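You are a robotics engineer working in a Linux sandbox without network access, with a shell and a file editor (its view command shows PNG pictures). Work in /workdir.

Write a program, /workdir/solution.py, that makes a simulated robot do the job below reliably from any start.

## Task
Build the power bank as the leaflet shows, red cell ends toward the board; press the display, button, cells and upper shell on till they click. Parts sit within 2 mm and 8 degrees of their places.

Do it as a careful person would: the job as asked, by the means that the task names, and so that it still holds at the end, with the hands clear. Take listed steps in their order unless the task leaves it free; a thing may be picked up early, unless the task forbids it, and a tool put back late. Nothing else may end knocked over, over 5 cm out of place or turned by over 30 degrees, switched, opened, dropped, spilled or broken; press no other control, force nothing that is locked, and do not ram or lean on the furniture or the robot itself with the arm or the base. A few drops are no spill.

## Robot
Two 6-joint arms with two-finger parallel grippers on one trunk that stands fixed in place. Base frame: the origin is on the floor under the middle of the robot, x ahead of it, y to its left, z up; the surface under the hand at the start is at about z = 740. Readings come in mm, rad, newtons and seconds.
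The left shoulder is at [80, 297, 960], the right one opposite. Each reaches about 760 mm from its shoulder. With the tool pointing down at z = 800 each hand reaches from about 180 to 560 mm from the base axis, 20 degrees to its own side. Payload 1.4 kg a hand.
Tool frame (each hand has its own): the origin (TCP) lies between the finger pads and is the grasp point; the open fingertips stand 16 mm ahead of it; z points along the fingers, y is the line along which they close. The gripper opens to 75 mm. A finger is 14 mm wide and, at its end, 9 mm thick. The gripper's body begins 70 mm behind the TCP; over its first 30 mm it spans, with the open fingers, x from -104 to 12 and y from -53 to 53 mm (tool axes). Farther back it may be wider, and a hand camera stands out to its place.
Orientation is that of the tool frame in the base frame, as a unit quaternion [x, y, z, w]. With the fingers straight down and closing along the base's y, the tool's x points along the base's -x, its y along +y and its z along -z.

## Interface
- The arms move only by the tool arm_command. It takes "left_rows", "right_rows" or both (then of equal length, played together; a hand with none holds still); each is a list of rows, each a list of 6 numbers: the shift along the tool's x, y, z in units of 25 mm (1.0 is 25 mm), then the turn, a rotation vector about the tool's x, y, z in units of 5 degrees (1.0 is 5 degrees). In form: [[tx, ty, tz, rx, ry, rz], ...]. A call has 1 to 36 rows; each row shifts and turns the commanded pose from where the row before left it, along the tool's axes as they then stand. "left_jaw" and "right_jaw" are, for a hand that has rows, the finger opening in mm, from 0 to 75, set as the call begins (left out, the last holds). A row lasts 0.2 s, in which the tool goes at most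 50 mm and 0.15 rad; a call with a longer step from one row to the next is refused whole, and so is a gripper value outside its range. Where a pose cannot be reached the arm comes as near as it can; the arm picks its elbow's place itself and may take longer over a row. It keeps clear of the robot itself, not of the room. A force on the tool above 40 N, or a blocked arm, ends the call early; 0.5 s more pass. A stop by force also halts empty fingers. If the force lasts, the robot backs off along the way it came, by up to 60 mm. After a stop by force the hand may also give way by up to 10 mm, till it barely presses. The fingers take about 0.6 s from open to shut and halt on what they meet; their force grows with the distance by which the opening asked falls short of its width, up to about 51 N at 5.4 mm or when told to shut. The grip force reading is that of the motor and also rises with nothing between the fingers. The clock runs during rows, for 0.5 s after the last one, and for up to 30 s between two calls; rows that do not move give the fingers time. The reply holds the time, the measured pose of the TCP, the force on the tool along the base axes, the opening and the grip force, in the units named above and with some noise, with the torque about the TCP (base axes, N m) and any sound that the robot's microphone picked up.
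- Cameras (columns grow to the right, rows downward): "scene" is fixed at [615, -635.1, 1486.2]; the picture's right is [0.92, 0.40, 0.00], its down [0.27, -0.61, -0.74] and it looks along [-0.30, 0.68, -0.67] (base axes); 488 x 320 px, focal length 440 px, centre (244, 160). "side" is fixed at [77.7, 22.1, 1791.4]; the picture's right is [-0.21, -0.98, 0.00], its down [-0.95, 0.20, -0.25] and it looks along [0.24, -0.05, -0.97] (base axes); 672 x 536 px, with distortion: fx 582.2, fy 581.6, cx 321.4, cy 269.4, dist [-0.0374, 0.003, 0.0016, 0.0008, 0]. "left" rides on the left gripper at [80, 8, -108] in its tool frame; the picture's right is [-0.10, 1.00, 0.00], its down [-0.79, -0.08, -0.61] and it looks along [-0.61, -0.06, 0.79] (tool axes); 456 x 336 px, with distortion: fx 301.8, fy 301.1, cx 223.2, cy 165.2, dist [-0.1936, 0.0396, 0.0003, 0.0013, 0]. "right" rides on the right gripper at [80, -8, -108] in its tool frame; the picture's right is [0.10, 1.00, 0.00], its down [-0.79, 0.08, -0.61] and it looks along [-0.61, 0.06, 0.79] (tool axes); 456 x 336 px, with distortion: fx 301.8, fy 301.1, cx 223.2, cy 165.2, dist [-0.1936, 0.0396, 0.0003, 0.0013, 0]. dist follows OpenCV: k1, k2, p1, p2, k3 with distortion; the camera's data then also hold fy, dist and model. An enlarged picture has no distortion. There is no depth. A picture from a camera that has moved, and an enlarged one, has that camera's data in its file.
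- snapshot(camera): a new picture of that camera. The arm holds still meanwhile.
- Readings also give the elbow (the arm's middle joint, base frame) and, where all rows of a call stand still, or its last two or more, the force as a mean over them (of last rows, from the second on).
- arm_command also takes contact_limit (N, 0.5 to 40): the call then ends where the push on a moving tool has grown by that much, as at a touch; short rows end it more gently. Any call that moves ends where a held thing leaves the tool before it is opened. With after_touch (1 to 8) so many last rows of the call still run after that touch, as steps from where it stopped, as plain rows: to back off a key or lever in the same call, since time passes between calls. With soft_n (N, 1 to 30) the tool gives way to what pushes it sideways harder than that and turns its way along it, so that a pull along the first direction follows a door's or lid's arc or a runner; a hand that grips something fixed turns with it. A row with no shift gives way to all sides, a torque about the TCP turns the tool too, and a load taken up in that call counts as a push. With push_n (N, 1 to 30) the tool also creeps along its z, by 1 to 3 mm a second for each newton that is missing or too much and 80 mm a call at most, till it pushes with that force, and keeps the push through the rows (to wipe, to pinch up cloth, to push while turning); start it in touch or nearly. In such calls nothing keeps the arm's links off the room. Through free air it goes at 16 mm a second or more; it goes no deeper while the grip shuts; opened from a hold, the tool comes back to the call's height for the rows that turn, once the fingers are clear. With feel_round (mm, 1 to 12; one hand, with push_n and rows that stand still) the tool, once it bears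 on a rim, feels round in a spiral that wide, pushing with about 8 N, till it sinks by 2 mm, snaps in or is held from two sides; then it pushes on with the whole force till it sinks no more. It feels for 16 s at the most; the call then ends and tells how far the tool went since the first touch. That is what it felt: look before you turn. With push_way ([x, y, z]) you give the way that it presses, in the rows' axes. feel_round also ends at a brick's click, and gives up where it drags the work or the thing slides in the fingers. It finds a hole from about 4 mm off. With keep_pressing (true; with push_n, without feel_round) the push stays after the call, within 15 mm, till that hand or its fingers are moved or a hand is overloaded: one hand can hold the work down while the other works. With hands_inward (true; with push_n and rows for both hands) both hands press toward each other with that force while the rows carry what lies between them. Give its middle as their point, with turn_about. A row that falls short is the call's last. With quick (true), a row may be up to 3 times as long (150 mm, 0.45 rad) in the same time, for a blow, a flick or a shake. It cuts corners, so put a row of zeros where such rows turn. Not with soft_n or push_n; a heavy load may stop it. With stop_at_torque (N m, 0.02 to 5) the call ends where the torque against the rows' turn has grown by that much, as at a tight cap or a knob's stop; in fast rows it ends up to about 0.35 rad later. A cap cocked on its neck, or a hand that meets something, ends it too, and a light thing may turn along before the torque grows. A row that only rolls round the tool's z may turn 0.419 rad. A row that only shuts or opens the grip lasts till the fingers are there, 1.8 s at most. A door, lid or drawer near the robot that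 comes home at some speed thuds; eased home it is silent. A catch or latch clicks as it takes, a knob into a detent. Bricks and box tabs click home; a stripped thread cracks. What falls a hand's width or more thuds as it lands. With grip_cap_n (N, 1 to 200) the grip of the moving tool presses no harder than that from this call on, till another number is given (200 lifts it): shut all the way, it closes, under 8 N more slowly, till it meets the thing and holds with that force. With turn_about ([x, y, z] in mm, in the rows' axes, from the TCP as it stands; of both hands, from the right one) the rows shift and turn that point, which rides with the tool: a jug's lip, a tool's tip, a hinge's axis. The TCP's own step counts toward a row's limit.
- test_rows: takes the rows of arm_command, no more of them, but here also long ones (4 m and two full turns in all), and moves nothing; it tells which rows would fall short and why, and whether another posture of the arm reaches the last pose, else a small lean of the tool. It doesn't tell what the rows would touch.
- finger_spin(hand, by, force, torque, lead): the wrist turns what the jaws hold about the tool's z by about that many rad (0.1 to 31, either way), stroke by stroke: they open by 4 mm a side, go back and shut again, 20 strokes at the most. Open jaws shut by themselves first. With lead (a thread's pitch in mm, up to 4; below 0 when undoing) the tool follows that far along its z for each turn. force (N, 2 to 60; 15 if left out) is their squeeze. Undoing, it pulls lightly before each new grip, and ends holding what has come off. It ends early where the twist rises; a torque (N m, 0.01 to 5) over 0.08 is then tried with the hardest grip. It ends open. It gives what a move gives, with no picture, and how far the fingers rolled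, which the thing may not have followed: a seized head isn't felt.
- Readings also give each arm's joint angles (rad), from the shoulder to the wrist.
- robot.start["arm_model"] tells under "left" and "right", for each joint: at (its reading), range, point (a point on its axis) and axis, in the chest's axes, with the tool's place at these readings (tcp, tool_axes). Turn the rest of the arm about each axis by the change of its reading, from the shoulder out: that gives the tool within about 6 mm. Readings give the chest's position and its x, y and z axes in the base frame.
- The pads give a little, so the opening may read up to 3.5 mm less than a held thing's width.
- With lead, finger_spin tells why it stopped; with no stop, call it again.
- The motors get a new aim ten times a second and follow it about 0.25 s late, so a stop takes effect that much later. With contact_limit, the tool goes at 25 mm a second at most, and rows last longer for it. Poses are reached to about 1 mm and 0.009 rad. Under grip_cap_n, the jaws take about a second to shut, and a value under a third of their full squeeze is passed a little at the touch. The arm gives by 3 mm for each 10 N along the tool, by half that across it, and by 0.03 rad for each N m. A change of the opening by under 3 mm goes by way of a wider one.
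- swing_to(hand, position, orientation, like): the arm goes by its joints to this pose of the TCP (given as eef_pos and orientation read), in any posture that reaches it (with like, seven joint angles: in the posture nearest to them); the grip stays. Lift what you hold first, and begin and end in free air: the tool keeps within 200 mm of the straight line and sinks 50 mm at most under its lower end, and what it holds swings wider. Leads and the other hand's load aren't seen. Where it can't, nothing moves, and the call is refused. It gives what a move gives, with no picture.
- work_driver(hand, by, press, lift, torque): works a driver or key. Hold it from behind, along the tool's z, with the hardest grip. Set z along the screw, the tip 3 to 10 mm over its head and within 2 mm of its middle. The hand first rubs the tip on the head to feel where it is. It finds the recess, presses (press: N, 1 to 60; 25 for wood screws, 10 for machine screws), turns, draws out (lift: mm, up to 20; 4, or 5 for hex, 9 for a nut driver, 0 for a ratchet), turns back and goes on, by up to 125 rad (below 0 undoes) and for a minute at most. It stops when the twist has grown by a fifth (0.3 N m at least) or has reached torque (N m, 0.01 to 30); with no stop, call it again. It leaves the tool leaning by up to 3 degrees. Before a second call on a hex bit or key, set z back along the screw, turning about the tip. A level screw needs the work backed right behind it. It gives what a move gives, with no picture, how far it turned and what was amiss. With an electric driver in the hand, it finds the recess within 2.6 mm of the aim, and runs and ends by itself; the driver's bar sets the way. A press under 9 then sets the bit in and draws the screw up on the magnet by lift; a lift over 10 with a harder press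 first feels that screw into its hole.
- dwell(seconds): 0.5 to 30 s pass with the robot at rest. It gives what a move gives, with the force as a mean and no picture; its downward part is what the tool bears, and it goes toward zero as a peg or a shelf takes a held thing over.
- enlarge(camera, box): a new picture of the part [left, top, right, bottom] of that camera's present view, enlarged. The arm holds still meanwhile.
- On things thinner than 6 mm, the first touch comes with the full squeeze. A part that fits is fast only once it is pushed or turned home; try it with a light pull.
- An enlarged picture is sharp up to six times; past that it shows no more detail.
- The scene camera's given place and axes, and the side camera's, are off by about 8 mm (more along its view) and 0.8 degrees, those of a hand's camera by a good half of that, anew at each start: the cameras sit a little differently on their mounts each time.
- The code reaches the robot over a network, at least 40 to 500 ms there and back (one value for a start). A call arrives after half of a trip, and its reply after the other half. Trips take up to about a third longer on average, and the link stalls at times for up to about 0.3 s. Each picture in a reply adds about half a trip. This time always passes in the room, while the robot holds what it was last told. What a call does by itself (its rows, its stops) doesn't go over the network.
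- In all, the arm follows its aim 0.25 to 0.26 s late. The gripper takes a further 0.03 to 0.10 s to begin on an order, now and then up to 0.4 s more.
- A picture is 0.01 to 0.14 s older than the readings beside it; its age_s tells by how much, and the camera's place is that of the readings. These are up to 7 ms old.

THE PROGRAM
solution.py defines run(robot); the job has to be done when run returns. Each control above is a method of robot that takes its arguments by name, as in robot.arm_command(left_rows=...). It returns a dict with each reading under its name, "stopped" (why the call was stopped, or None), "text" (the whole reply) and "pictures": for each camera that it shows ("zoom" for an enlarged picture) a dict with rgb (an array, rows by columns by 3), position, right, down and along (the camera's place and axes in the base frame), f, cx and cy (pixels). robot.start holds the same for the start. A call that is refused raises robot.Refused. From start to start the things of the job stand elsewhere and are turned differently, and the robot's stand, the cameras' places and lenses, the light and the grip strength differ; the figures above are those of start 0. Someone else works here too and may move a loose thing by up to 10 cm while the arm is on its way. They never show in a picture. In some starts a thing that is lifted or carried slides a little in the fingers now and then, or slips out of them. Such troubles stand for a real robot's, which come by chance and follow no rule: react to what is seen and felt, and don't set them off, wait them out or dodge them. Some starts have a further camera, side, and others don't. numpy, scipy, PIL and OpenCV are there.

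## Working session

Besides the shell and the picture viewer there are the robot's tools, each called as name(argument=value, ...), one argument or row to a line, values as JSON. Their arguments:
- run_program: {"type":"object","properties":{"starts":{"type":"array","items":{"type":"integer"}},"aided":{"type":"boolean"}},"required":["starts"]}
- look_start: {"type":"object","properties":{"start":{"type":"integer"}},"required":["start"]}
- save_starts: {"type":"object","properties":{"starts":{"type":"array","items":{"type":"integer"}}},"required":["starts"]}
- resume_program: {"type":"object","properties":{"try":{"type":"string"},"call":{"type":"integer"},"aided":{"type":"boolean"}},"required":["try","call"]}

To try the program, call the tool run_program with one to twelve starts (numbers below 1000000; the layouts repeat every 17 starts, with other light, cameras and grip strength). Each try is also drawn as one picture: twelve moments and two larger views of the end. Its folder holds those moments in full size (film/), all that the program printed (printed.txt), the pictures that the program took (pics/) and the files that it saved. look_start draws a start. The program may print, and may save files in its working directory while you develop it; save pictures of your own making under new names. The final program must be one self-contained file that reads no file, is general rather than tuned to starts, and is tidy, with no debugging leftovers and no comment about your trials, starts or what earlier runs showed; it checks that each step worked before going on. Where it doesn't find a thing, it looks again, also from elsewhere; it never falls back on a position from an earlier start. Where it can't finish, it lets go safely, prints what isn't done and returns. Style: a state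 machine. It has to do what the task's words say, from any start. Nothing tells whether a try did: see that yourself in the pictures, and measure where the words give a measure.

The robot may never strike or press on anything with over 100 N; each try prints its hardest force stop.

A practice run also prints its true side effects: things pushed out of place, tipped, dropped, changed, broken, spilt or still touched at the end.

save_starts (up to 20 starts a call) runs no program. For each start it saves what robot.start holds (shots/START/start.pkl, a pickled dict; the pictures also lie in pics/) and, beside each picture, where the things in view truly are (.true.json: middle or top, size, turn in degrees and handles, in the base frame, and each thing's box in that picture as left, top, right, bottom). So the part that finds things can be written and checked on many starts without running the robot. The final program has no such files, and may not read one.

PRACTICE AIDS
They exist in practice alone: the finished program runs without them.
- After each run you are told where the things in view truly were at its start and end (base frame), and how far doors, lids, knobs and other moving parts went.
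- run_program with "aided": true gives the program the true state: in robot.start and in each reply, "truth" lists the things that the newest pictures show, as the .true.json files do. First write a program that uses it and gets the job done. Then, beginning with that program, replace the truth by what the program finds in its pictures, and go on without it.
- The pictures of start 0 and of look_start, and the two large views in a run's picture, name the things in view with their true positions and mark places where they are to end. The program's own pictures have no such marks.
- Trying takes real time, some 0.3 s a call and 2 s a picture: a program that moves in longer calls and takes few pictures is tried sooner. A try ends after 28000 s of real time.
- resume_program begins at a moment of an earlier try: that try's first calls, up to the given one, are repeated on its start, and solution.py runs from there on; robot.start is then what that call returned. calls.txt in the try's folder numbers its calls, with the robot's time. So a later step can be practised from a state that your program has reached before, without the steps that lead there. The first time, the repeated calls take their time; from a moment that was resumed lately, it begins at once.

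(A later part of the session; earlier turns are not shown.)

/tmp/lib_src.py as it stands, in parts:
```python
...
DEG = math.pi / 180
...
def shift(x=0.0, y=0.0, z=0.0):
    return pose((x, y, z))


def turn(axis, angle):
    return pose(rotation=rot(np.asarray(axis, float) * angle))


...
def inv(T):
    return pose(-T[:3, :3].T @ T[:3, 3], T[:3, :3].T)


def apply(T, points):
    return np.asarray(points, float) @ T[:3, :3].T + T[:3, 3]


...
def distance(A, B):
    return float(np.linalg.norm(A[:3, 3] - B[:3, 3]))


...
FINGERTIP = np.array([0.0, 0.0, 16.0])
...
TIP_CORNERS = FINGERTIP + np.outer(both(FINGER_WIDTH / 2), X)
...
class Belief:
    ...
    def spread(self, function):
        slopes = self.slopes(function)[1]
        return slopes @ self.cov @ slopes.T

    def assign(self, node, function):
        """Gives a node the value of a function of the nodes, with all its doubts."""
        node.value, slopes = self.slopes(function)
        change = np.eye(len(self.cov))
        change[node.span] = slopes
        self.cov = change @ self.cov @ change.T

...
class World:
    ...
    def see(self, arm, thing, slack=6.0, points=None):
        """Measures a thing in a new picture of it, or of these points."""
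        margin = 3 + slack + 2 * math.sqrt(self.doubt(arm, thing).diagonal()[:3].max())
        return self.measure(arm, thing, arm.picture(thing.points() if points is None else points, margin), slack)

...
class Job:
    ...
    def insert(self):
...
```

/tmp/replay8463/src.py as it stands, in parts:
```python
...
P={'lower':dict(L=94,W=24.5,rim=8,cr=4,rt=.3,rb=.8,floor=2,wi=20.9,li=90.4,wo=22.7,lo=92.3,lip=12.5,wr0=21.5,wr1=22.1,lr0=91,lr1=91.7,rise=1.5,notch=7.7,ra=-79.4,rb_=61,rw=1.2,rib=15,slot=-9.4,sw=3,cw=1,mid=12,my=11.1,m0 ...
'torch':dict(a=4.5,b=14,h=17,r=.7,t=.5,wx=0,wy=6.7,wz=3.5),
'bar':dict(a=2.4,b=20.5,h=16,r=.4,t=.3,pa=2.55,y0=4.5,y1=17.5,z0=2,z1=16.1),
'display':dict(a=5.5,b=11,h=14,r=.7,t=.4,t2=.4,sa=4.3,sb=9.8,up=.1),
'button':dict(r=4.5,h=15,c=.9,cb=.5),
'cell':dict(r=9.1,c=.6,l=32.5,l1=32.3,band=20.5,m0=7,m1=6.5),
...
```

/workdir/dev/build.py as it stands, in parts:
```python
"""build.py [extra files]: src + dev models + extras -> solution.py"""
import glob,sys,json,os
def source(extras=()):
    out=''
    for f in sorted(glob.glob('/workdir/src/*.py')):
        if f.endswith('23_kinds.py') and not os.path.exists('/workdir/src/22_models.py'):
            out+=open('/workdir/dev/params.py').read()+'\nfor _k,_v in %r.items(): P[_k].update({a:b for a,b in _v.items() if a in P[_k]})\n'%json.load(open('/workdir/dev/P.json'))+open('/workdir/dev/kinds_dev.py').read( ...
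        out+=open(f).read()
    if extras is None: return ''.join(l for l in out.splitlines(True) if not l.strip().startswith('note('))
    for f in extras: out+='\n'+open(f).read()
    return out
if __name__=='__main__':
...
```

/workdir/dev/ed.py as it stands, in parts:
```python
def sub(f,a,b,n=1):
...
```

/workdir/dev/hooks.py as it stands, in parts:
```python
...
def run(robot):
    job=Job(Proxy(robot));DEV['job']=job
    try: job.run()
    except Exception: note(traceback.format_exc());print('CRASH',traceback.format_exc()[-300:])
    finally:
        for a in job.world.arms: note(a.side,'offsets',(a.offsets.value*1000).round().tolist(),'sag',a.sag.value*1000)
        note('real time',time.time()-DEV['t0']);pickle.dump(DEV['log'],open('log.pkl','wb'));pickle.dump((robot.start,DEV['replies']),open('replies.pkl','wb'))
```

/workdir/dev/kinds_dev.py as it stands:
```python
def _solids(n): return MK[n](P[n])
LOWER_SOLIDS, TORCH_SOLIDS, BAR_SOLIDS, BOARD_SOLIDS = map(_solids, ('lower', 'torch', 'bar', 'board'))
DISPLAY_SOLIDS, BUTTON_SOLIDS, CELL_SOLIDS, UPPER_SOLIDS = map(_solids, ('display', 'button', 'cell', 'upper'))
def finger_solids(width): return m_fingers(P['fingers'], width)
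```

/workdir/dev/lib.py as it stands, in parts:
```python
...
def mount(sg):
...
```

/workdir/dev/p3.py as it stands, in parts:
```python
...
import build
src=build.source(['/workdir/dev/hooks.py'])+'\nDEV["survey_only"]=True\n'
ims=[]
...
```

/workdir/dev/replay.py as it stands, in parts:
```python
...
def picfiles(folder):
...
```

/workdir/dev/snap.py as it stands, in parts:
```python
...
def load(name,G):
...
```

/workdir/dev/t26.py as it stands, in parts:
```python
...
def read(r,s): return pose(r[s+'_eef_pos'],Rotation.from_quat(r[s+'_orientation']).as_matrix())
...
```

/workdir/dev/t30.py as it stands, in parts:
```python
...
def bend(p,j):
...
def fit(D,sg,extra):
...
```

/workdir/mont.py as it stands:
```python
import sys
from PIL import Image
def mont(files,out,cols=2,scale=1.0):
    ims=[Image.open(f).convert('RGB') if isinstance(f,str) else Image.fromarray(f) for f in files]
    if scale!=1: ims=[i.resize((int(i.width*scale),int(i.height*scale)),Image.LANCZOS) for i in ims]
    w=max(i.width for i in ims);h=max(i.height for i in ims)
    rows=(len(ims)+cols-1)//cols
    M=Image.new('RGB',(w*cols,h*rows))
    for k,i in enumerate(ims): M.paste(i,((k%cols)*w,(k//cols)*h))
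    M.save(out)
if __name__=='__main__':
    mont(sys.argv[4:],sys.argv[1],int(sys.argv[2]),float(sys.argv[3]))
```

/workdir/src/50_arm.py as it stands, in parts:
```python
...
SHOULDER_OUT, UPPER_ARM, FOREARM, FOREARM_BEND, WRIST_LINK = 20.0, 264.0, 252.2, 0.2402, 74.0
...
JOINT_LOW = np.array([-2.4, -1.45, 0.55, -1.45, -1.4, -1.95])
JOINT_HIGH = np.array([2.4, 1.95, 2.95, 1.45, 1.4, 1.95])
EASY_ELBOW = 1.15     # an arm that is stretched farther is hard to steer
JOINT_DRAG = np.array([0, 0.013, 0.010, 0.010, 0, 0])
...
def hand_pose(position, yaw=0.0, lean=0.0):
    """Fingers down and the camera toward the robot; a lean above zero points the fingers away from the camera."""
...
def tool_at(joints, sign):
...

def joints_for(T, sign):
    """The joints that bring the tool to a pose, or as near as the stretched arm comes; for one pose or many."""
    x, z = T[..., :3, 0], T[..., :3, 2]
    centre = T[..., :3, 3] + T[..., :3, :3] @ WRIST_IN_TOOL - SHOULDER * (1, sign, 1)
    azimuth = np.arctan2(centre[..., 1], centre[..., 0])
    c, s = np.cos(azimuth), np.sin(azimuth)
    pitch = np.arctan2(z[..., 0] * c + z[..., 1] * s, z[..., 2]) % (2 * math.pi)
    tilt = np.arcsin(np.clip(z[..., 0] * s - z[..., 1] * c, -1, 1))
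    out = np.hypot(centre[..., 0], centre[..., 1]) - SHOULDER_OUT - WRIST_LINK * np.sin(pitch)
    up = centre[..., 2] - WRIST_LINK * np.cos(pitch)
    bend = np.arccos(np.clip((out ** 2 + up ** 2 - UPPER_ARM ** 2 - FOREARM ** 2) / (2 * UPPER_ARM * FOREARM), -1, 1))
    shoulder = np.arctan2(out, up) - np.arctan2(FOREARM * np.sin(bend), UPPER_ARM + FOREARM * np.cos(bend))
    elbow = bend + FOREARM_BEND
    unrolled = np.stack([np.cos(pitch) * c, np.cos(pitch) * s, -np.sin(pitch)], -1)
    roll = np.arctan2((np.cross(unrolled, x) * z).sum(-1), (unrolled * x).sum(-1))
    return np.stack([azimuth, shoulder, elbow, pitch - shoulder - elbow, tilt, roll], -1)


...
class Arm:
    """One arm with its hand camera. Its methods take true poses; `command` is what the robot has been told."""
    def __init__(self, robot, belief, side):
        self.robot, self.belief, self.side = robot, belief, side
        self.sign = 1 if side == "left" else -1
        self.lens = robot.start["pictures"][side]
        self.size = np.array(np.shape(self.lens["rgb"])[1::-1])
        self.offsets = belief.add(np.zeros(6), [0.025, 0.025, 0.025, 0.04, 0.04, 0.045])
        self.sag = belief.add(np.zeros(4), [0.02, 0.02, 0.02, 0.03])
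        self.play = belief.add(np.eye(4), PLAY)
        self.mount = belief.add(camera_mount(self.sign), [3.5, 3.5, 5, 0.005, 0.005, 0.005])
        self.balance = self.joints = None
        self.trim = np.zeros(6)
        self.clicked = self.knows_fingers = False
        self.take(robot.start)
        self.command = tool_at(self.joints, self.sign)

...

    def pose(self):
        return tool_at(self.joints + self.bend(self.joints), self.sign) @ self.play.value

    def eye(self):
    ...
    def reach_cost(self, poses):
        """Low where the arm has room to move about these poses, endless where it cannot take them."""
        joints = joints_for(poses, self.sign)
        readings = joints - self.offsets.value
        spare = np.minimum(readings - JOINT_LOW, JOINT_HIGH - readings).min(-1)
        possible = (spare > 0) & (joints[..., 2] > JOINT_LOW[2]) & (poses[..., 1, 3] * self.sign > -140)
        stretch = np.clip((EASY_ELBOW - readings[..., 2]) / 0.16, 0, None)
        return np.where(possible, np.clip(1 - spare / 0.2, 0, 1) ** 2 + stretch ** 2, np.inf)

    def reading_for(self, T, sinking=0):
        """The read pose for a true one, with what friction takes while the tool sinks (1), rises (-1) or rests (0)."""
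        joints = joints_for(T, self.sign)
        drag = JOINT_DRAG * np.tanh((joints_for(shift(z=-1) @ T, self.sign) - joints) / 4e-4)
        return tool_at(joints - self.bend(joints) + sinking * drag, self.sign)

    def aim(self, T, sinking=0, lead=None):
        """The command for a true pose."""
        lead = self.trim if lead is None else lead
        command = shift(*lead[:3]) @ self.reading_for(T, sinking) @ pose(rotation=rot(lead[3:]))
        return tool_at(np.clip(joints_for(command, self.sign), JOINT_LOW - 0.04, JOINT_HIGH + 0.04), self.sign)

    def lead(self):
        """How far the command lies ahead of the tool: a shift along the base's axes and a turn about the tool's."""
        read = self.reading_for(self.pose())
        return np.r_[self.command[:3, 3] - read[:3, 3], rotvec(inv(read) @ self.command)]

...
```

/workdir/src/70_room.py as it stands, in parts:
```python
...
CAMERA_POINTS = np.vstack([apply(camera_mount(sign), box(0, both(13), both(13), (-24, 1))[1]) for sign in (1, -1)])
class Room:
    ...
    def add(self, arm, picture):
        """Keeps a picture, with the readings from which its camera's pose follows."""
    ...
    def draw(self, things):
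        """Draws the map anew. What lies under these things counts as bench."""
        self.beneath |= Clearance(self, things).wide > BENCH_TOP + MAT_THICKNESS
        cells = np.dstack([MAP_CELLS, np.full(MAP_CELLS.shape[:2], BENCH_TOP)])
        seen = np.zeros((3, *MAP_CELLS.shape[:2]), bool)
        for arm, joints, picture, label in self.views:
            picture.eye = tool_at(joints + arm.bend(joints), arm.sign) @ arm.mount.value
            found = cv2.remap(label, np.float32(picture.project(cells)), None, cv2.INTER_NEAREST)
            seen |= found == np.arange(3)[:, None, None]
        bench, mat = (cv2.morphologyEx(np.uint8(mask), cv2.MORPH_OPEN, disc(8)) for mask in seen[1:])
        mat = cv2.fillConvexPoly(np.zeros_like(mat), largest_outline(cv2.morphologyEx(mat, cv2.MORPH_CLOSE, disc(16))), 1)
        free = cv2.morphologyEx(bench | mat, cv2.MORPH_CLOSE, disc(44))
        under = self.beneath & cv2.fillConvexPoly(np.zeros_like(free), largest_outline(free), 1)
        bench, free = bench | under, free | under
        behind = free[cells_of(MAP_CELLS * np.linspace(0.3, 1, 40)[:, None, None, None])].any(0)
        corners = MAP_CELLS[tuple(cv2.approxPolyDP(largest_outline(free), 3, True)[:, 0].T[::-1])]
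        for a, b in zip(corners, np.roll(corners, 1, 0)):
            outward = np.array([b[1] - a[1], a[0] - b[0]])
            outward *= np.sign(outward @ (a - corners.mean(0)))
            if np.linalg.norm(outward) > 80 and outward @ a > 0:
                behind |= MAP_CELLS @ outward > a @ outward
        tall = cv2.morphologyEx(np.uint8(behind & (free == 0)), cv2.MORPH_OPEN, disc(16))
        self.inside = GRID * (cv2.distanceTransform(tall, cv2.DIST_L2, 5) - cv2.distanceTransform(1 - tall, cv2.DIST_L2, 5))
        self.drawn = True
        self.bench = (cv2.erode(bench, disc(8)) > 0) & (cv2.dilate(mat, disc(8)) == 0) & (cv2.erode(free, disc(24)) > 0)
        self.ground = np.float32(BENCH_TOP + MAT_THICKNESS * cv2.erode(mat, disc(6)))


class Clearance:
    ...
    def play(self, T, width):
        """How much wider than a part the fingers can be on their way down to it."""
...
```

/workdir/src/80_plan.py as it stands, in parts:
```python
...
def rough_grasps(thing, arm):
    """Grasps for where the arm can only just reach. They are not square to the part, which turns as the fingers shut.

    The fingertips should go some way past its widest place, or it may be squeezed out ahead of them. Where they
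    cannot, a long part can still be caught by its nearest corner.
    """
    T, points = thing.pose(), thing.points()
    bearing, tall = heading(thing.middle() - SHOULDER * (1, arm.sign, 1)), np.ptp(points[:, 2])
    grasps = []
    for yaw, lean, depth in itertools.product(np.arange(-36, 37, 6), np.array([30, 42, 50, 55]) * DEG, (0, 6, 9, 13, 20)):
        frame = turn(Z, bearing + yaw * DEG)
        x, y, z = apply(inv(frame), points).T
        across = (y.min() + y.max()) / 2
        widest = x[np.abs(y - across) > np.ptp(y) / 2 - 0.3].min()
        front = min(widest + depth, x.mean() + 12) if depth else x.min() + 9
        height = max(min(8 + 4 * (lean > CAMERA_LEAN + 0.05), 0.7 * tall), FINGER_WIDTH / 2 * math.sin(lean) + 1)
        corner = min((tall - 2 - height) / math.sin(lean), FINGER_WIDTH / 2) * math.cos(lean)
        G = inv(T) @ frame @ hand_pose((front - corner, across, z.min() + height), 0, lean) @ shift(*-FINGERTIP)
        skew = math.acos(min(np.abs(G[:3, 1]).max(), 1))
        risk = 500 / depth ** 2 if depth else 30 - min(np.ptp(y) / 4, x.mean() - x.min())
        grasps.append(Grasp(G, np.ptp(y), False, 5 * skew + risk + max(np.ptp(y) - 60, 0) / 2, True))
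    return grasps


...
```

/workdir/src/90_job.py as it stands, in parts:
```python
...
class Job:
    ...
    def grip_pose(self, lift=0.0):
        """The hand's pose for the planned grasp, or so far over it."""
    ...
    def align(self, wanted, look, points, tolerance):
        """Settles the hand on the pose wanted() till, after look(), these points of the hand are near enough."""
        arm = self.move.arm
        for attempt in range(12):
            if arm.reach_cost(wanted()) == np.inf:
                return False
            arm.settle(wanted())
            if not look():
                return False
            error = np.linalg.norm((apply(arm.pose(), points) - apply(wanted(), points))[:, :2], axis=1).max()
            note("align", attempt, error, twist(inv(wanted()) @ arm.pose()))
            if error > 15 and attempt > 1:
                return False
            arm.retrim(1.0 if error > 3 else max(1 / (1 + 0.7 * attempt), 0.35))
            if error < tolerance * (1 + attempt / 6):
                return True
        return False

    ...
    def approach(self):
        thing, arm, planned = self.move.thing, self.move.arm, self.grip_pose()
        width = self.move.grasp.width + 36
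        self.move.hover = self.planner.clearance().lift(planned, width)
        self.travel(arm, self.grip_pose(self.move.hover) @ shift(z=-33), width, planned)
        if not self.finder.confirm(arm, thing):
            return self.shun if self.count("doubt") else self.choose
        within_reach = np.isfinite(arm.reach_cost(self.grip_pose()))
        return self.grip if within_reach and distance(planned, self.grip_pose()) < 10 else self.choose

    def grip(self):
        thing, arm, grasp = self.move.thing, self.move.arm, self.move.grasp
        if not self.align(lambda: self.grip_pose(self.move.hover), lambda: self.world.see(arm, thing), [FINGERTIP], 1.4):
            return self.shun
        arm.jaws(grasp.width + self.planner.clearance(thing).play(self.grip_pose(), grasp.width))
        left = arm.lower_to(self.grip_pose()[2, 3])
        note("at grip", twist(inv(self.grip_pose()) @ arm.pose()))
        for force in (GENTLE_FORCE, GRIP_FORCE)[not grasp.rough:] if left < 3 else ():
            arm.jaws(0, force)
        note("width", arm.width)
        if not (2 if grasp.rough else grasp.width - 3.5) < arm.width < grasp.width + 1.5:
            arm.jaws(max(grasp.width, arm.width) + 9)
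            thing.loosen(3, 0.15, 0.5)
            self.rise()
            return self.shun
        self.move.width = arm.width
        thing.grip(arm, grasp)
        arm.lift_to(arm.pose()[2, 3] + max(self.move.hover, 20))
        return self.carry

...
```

View /workdir/tmp/a.png

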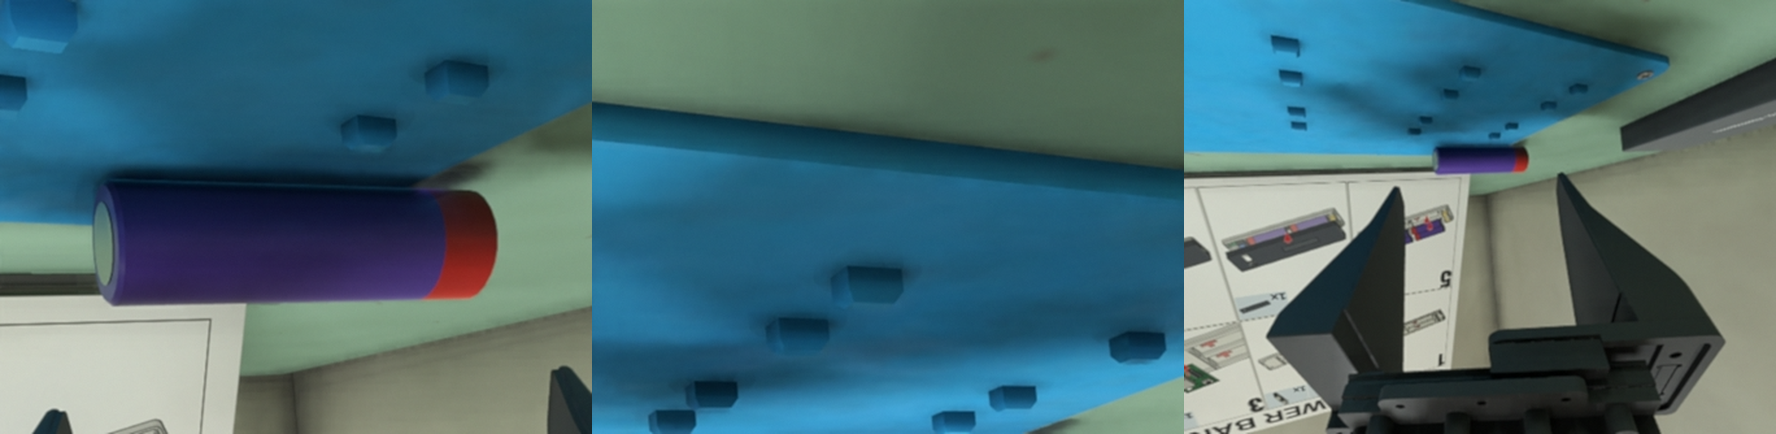

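```bash
cd /workdir; grep -H UNSEEN runs/027*/notes.txt runs/024*/notes.txt | awk '$(NF-8)<0.3' | sed 's/runs.//;s/.notes.txt//' | cut -c1-110 | head -60
```

```text
027_start120:99 UNSEEN torch 0.00 0 [0.0 -0.0 0.0 | 0.0 -0.0 -0.0]
027_start121:129 UNSEEN torch 0.00 0 [0.0 -0.0 -0.0 | -0.0 -0.0 0.0]
027_start122:88 UNSEEN torch 0.10 7 [15.4 0.0 -2.0 | -0.2 -0.5 -7.3]
027_start122:89 UNSEEN cell 0.04 5 [-1.8 -6.3 -3.5 | -0.4 0.2 0.1]
027_start122:390 UNSEEN cell 0.05 6 [0.4 8.5 0.1 | 0.0 -0.0 3.1]
027_start123:210 UNSEEN contact bar 0.02 2 [0.9 0.1 0.0 | -0.0 0.0 1.1]
027_start123:300 UNSEEN display 0.11 7 [1.3 0.0 0.0 | 0.1 -1.9 -0.0]
027_start123:301 UNSEEN display 0.10 6 [1.6 0.1 0.8 | 0.0 -0.5 -0.0]
027_start123:339 UNSEEN display 0.29 33 [4.3 3.3 -0.4 | 0.1 -0.1 0.9]
027_start123:590 UNSEEN cell 0.00 0 [0.0 -0.0 0.0 | -0.0 -0.0 0.0]
027_start125:178 UNSEEN contact bar 0.22 8 [-2.0 -0.7 -6.8 | 9.8 1.1 -2.4]
027_start132:417 UNSEEN board 0.11 15 [-4.4 4.4 -1.4 | -0.1 -0.1 2.3]
027_start132:549 UNSEEN board 0.22 31 [-0.0 -4.4 10.0 | 2.0 -0.2 -0.0]
024_start90:192 UNSEEN contact bar 0.00 0 [0.0 0.0 -0.0 | -0.0 -0.0 -0.0]
024_start91:167 UNSEEN torch 0.12 16 [4.2 1.0 4.5 | -0.6 2.1 6.0]
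024_start92:191 UNSEEN board 0.01 1 [-0.0 -0.0 -0.0 | -0.0 0.0 -0.0]
```

```bash
cd /workdir; rm -f tmp/*; cd dev; python3 - <<'E'
import sys,glob;sys.path.insert(0,'/workdir')
from mont import mont
from replay import picfiles
fs=[]
for run,c in (('027_start120',99),('027_start121',129),('027_start123',210),('027_start123',339),('027_start122',390),('027_start125',178)):
    d='/workdir/runs/'+run;P=picfiles(d)
    fs+=[sorted(glob.glob('%s/m%03d_*'%(d,c)))[0],P[min(k for k in P if k>c)]]
mont(fs,'/workdir/tmp/a.png',4,1)
E
```

```text
(no output)
```

View /workdir/tmp/a.png

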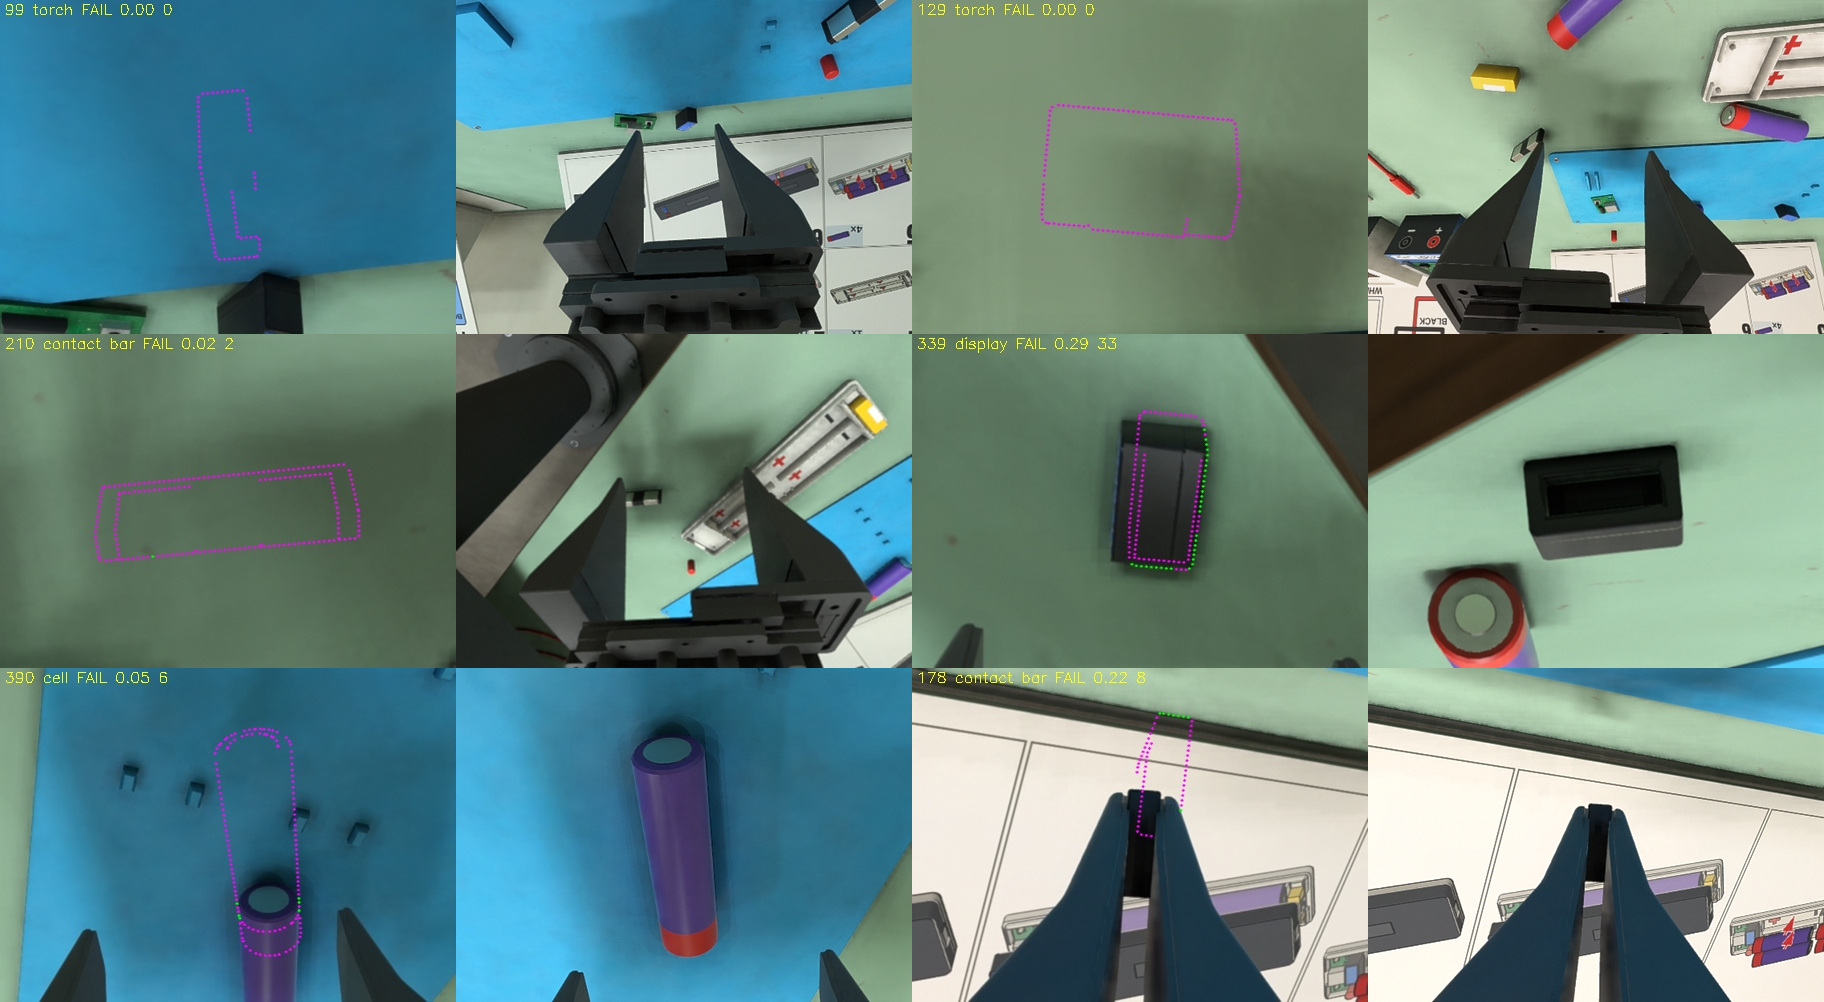

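```bash
cd /workdir; cp -r src /tmp/src_027b
cat > /tmp/e1.py <<'E'
exec(open('/workdir/dev/ed.py').read())
sub('50_arm.py','''def joints_for(T, sign):
    """The joints that bring the tool to a pose, or as near as the stretched arm comes; for one pose or many."""''','''def joints_for(T, sign, least_elbow=FOREARM_BEND):
    """The joints that bring the tool to a pose, or as near as the stretched arm comes; for one pose or many."""''')
sub('50_arm.py','''    shoulder = np.arctan2(out, up) -''','''    bend = np.maximum(bend, least_elbow - FOREARM_BEND)
    shoulder = np.arctan2(out, up) -''')
sub('50_arm.py','''        self.offsets = belief.add(np.zeros(6), [0.025, 0.025, 0.025, 0.04, 0.04, 0.045])
        self.sag = belief.add(np.zeros(4), [0.02, 0.02, 0.02, 0.03])
''','''        self.offsets = belief.add(np.zeros(6), [0.015, 0.018, 0.02, 0.05, 0.035, 0.045])
        self.sag = belief.add(np.zeros(4), [0.015, 0.02, 0.02, 0.025])
        # In front of the shoulder the tool is about where it is read, whatever the joints' offsets: the stand makes up for them.
        usual = joints_for(hand_pose(USUAL_PLACE), 1)
        self.stand = belief.add(-2 * Z, [2.5, 2.5, 4])
        belief.assign(self.stand, lambda: self.stand.value + (tool_at(usual, 1) - tool_at(usual + self.offsets.value, 1))[:3, 3])
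''')
sub('50_arm.py','''EASY_ELBOW =''','''USUAL_PLACE = (400.0, 300.0, 760.0)
EASY_ELBOW =''')
sub('50_arm.py','''    def pose(self):
        return tool_at(self.joints + self.bend(self.joints), self.sign) @ self.play.value
''','''    def pose_at(self, joints):
        """The tool's true pose at these readings, but for the play."""
        return pose(self.stand.value) @ tool_at(joints + self.bend(joints), self.sign)

    def true_joints(self, poses):
        return joints_for(pose(-self.stand.value) @ poses, self.sign)

    def pose(self):
        return self.pose_at(self.joints) @ self.play.value
''')
sub('50_arm.py','''        joints = joints_for(poses, self.sign)
        readings''','''        joints = self.true_joints(poses)
        readings''')
sub('50_arm.py','''        joints = joints_for(T, self.sign)
        drag = JOINT_DRAG * np.tanh((joints_for(shift(z=-1) @ T, self.sign) - joints) / 4e-4)''','''        joints = self.true_joints(T)
        drag = JOINT_DRAG * np.tanh((self.true_joints(shift(z=-1) @ T) - joints) / 4e-4)''')
sub('50_arm.py','''        return tool_at(np.clip(joints_for(command, self.sign), JOINT_LOW - 0.04, JOINT_HIGH + 0.04), self.sign)''',
'''        low, high = JOINT_LOW - 0.04, JOINT_HIGH + 0.04
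        return tool_at(np.clip(joints_for(command, self.sign, low[2]), low, high), self.sign)''')
sub('70_room.py','''tool_at(joints + arm.bend(joints), arm.sign) @ arm.mount.value''','''arm.pose_at(joints) @ arm.mount.value''')
E
python3 /tmp/e1.py; cat dev/ed.py; cat > dev/t35.py <<'E'
"""physical reach for the L4 far cell"""
exec(open('/workdir/dev/t30.py').read().split("def fit(")[0])
O=pickle.load(open('/tmp/t33_0.pkl','rb'))+pickle.load(open('/tmp/t33_1.pkl','rb'))
for sg in (1,-1):
  p=next(o[2] for o in O if o[0]==4 and o[1]==sg)
  C=pose((700,50,752.2))@turn(Z,51*DEG)
  def elbow(T):
    j=joints_for(pose(-p[19:22])@T,sg);return (j-bend(p,j))[2],j[2]
  res=[]
  for yaw in np.arange(-60,61,3):
    for lean in np.arange(44,60,1.):
      for h in np.arange(6,17,1.):
        T0=hand_pose((700,50,743+h),yaw*DEG,lean*DEG)@shift(*-FINGERTIP)
        if apply(T0,np.vstack([CAMERA_POINTS,TIP_CORNERS]))[:,2].min()<744: continue
        d=np.array([math.cos(yaw*DEG),math.sin(yaw*DEG),0])
        lo,hi=-80,30
        for _ in range(10):
            m=(lo+hi)/2
            if elbow(pose(m*d)@T0)[0]>0.55: lo=m
            else: hi=m
        T=pose(lo*d)@T0
        ov=[]
        for e in(-32.5,32.5):
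            a=np.arange(72)*5*DEG;P=apply(inv(T)@C,np.c_[np.full(72,e),9.2*np.cos(a),9.2*np.sin(a)])
            P=P[(P[:,0]<7)&(P[:,0]>-9)]
            ov.append(16-P[:,2].min() if len(P) else -99)
        res.append((min(ov) if sg>0 else max(ov),yaw,lean,h,lo,*ov))
  res.sort(reverse=True)
  seen=set()
  for r in res:
    if r[1] not in seen and len(seen)<8: seen.add(r[1]);print(sg,np.round(r,1))
E
python3 dev/t35.py
```

```text
def sub(f,a,b,n=1):
    f='/workdir/src/'+f if '/' not in f else f
    s=open(f).read();assert s.count(a)>=1,(f,a);open(f,'w').write(s.replace(a,b) if n==0 else s.replace(a,b,n))
def cut(f,a,b,new):
    """replaces from the start of a up to the start of b"""
    f='/workdir/src/'+f if '/' not in f else f
    s=open(f).read();i=s.index(a);j=s.index(b,i+1) if b else len(s);open(f,'w').write(s[:i]+new+s[j:])
1 [ 10.2 -33.   56.   14.    7.9  15.2  10.2]
1 [ 10.2 -30.   56.   14.    9.6  16.9  10.2]
1 [  9.8 -36.   56.   14.    5.7  12.5   9.8]
1 [  9.7 -27.   56.   14.   10.8  17.6   9.7]
1 [  8.9 -39.   56.   14.    2.8   8.9   8.9]
1 [  8.8 -24.   56.   14.   11.4  17.5   8.8]
1 [  6.6 -21.   55.   11.    8.5  21.6   6.6]
1 [  5.  -18.   55.   11.    8.3  22.2   5. ]
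-1 [ 16.6  30.   56.   14.  -14.2  16.6 -99. ]
-1 [ 16.4  33.   56.   14.  -14.7  16.4 -99. ]
-1 [ 16.2  27.   56.   14.  -14.2  16.2 -99. ]
-1 [ 15.7  36.   56.   14.  -15.9  15.7 -99. ]
-1 [ 15.3  24.   56.   14.  -14.8  15.3 -99. ]
-1 [ 14.5  39.   56.   14.  -17.6  14.5 -99. ]
-1 [ 13.9  21.   56.   14.  -15.9  13.9 -99. ]
-1 [ 12.7  42.   56.   14.  -20.   12.7 -99. ]
```

```bash
cd /workdir; cat > /tmp/e1.py <<'E'
exec(open('/workdir/dev/ed.py').read())
sub('80_plan.py','''    cannot, a long part can still be caught by its nearest corner.''','''    cannot, a long, thin part can still be caught by its nearest corner.''')
sub('80_plan.py','''    grasps = []
    for yaw, lean, depth in itertools.product(np.arange(-36, 37, 6), np.array([30, 42, 50, 55]) * DEG, (0, 6, 9, 13, 20)):''','''    depths, grasps = (6, 9, 13, 20) + (0,) * (thing.kind.spin is None), []
    for yaw, lean, depth in itertools.product(np.arange(-36, 37, 6), np.array([30, 42, 50, 55]) * DEG, depths):''')
sub('90_job.py','''            if arm.reach_cost(wanted()) == np.inf:
                return False
''','''            if not arm.gets_to(wanted()):
                return False
''')
sub('90_job.py','''        within_reach = np.isfinite(arm.reach_cost(self.grip_pose()))
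        return self.grip if within_reach and distance''','''        return self.grip if arm.gets_to(self.grip_pose()) and distance''')
sub('90_job.py','''        if not self.align(lambda: self.grip_pose(self.move.hover), lambda: self.world.see(arm, thing), [FINGERTIP], 1.4):''','''        tolerance = 2.0 if grasp.rough else 1.4
        if not self.align(lambda: self.grip_pose(self.move.hover), lambda: self.world.see(arm, thing), [FINGERTIP], tolerance):''')
sub('50_arm.py','''    def lead(self):''','''    def gets_to(self, T):
        """Whether the joints' limits let the tool come within a little of a true pose."""
        return distance(self.pose_at(joints_for(self.aim(T, 0, np.zeros(6)), self.sign)), T) < 2.5

    def lead(self):''')
sub('/workdir/dev/hooks.py',''''sag',a.sag.value*1000)''',''''sag',a.sag.value*1000,'stand',a.stand.value)''')
E
python3 /tmp/e1.py; python3 dev/build.py dev/hooks.py dev/far.py; python3 - <<'E'
exec(open('/workdir/dev/lib.py').read())
import types
st=pickle.load(open('/workdir/runs/027_start123/replies.pkl','rb'))[0]
w=World(types.SimpleNamespace(start=st));a=w.arms[0]
print(np.sqrt(w.belief.spread(a.pose).diagonal()))
a.offsets.value=np.array([16,-3,15,-88,34,-21])/1e3;a.sag.value=np.array([-9,0,24,13])/1e3;a.stand.value=np.array([-19,1,-7.])
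for x in range(660,730,6):
    T=hand_pose((x,50,760),-.5,.92);print(x,a.gets_to(T),a.reach_cost(T),round(distance(a.pose_at(joints_for(a.aim(T,0,np.zeros(6)),1)),T),2))
E
```

```text
[7.5  7.28 4.55 0.04 0.05 0.05]
660 True 1.9177603596757986 0.08
666 True 3.2364594689186488 0.08
672 True 5.1098070697300715 0.08
678 True 7.844216648550959 0.08
684 True 12.376399095036017 0.08
690 True inf 1.78
696 False inf 7.46
702 False inf 13.12
708 False inf 18.79
714 False inf 24.47
720 False inf 30.16
726 False inf 35.85
```

run_program(
  starts=[38,140,157],
)

```text
start 38: the program ran to its end; ended at 206 s after 134 calls; force stops 0; side effects: none; picture: runs/028_start38/film.png
truly, at the start (base frame, mm): white lower shell middle [429.0, 41.0, 747.0], turned -131.0 degrees; black contact bar middle [477.0, -11.0, 751.0], turned 106.0 degrees; yellow torch module middle [300.0, -179.0, 748.0], turned 48.0 degrees; green charger board middle [458.0, -85.0, 747.0], turned -76.0 degrees; blue charge display middle [649.0, -68.0, 747.0], turned 169.0 degrees; red button cap middle [360.0, -63.0, 748.0], turned 35.0 degrees; purple cell middle [503.0, 203.0, 749.0], turned 100.0 degrees; purple cell middle [700.0, 50.0, 752.0], turned 51.0 degrees; purple cell middle [588.0, -96.0, 752.0], turned -108.0 degrees; purple cell middle [273.0, -24.0, 749.0], turned 87.0 degrees; grey upper shell middle [657.0, 209.0, 748.0], turned 147.0 degrees; red banana plug middle [213.0, -324.0, 745.0], turned -135.0 degrees; red test lead middle [113.0, -269.0, 743.0]; red banana plug middle [168.0, -369.0, 745.0], turned -135.0 degrees; leaflet middle [721.0, -208.0, 873.0], turned -129.0 degrees
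truly, at the end (base frame, mm): white lower shell middle [429.0, 41.0, 747.0], turned -131.0 degrees; black contact bar middle [477.0, -11.0, 751.0], turned 106.0 degrees; yellow torch module middle [300.0, -179.0, 748.0], turned 48.0 degrees; green charger board middle [458.0, -85.0, 747.0], turned -76.0 degrees; blue charge display middle [649.0, -68.0, 747.0], turned 169.0 degrees; red button cap middle [360.0, -63.0, 748.0], turned 35.0 degrees; purple cell middle [503.0, 203.0, 749.0], turned 100.0 degrees; purple cell middle [328.0, 52.0, 749.0], turned -88.0 degrees; purple cell middle [588.0, -96.0, 752.0], turned -108.0 degrees; purple cell middle [273.0, -24.0, 749.0], turned 87.0 degrees; grey upper shell middle [657.0, 209.0, 748.0], turned 147.0 degrees; red banana plug middle [213.0, -324.0, 745.0], turned -135.0 degrees; red banana plug middle [168.0, -369.0, 745.0], turned -135.0 degrees
Not done, as None. Still to be fitted: torch, contact bar, board, display, button, cell, cell, cell, cell, upper shell.

start 140: the program ran to its end; ended at 188 s after 127 calls; force stops 0; side effects: none; picture: runs/028_start140/film.png
truly, at the start (base frame, mm): white lower shell middle [429.0, 41.0, 747.0], turned -131.0 degrees; black contact bar middle [477.0, -11.0, 751.0], turned 106.0 degrees; yellow torch module middle [300.0, -179.0, 748.0], turned 48.0 degrees; green charger board middle [458.0, -85.0, 747.0], turned -76.0 degrees; blue charge display middle [649.0, -68.0, 747.0], turned 169.0 degrees; red button cap middle [360.0, -63.0, 748.0], turned 35.0 degrees; purple cell middle [503.0, 203.0, 749.0], turned 100.0 degrees; purple cell middle [700.0, 50.0, 752.0], turned 51.0 degrees; purple cell middle [588.0, -96.0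, 752.0], turned -108.0 degrees; purple cell middle [273.0, -24.0, 749.0], turned 87.0 degrees; grey upper shell middle [657.0, 209.0, 748.0], turned 147.0 degrees; red banana plug middle [168.0, -369.0, 745.0], turned -135.0 degrees; red banana plug middle [213.0, -324.0, 745.0], turned -135.0 degrees; wiring chart middle [292.0, -731.0, 873.0], turned -135.0 degrees; red test lead middle [113.0, -269.0, 743.0]
truly, at the end (base frame, mm): white lower shell middle [429.0, 41.0, 747.0], turned -131.0 degrees; black contact bar middle [477.0, -11.0, 751.0], turned 106.0 degrees; yellow torch module middle [300.0, -179.0, 748.0], turned 48.0 degrees; green charger board middle [458.0, -85.0, 747.0], turned -76.0 degrees; blue charge display middle [649.0, -68.0, 747.0], turned 169.0 degrees; red button cap middle [360.0, -63.0, 748.0], turned 35.0 degrees; purple cell middle [503.0, 203.0, 749.0], turned 100.0 degrees; purple cell middle [381.0, 115.0, 749.0], turned 32.0 degrees; purple cell middle [588.0, -96.0, 752.0], turned -108.0 degrees; purple cell middle [273.0, -24.0, 749.0], turned 87.0 degrees; grey upper shell middle [657.0, 209.0, 748.0], turned 147.0 degrees; red banana plug middle [213.0, -324.0, 745.0], turned -135.0 degrees; red banana plug middle [168.0, -369.0, 745.0], turned -135.0 degrees
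Not done, as None. Still to be fitted: torch, contact bar, board, display, button, cell, cell, cell, cell, upper shell.

start 157: the program ran to its end; ended at 202 s after 119 calls; force stops 0; side effects: none; picture: runs/028_start157/film.png
truly, at the start (base frame, mm): white lower shell middle [429.0, 41.0, 747.0], turned -131.0 degrees; black contact bar middle [477.0, -11.0, 751.0], turned 106.0 degrees; yellow torch module middle [300.0, -179.0, 748.0], turned 48.0 degrees; green charger board middle [458.0, -85.0, 747.0], turned -76.0 degrees; blue charge display middle [649.0, -68.0, 747.0], turned 169.0 degrees; red button cap middle [360.0, -63.0, 748.0], turned 35.0 degrees; purple cell middle [503.0, 203.0, 749.0], turned 100.0 degrees; purple cell middle [700.0, 50.0, 752.0], turned 51.0 degrees; purple cell middle [588.0, -96.0, 752.0], turned -108.0 degrees; purple cell middle [273.0, -24.0, 749.0], turned 87.0 degrees; grey upper shell middle [657.0, 209.0, 748.0], turned 147.0 degrees; red banana plug middle [213.0, -324.0, 745.0], turned -135.0 degrees; red test lead middle [113.0, -269.0, 743.0]; red banana plug middle [168.0, -369.0, 745.0], turned -135.0 degrees; leaflet middle [721.0, -208.0, 873.0], turned -129.0 degrees
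truly, at the end (base frame, mm): white lower shell middle [428.0, 41.0, 747.0], turned -131.0 degrees; black contact bar middle [477.0, -11.0, 751.0], turned 106.0 degrees; yellow torch module middle [300.0, -179.0, 748.0], turned 48.0 degrees; green charger board middle [458.0, -85.0, 747.0], turned -76.0 degrees; blue charge display middle [649.0, -68.0, 747.0], turned 169.0 degrees; red button cap middle [360.0, -63.0, 748.0], turned 35.0 degrees; purple cell middle [503.0, 203.0, 749.0], turned 100.0 degrees; purple cell middle [331.0, 52.0, 749.0], turned -91.0 degrees; purple cell middle [588.0, -96.0, 752.0], turned -108.0 degrees; purple cell middle [273.0, -24.0, 749.0], turned 87.0 degrees; grey upper shell middle [657.0, 209.0, 748.0], turned 147.0 degrees; red banana plug middle [213.0, -324.0, 745.0], turned -135.0 degrees; red banana plug middle [168.0, -369.0, 745.0], turned -135.0 degrees
Not done, as None. Still to be fitted: torch, contact bar, board, display, button, cell, cell, cell, cell, upper shell.
```

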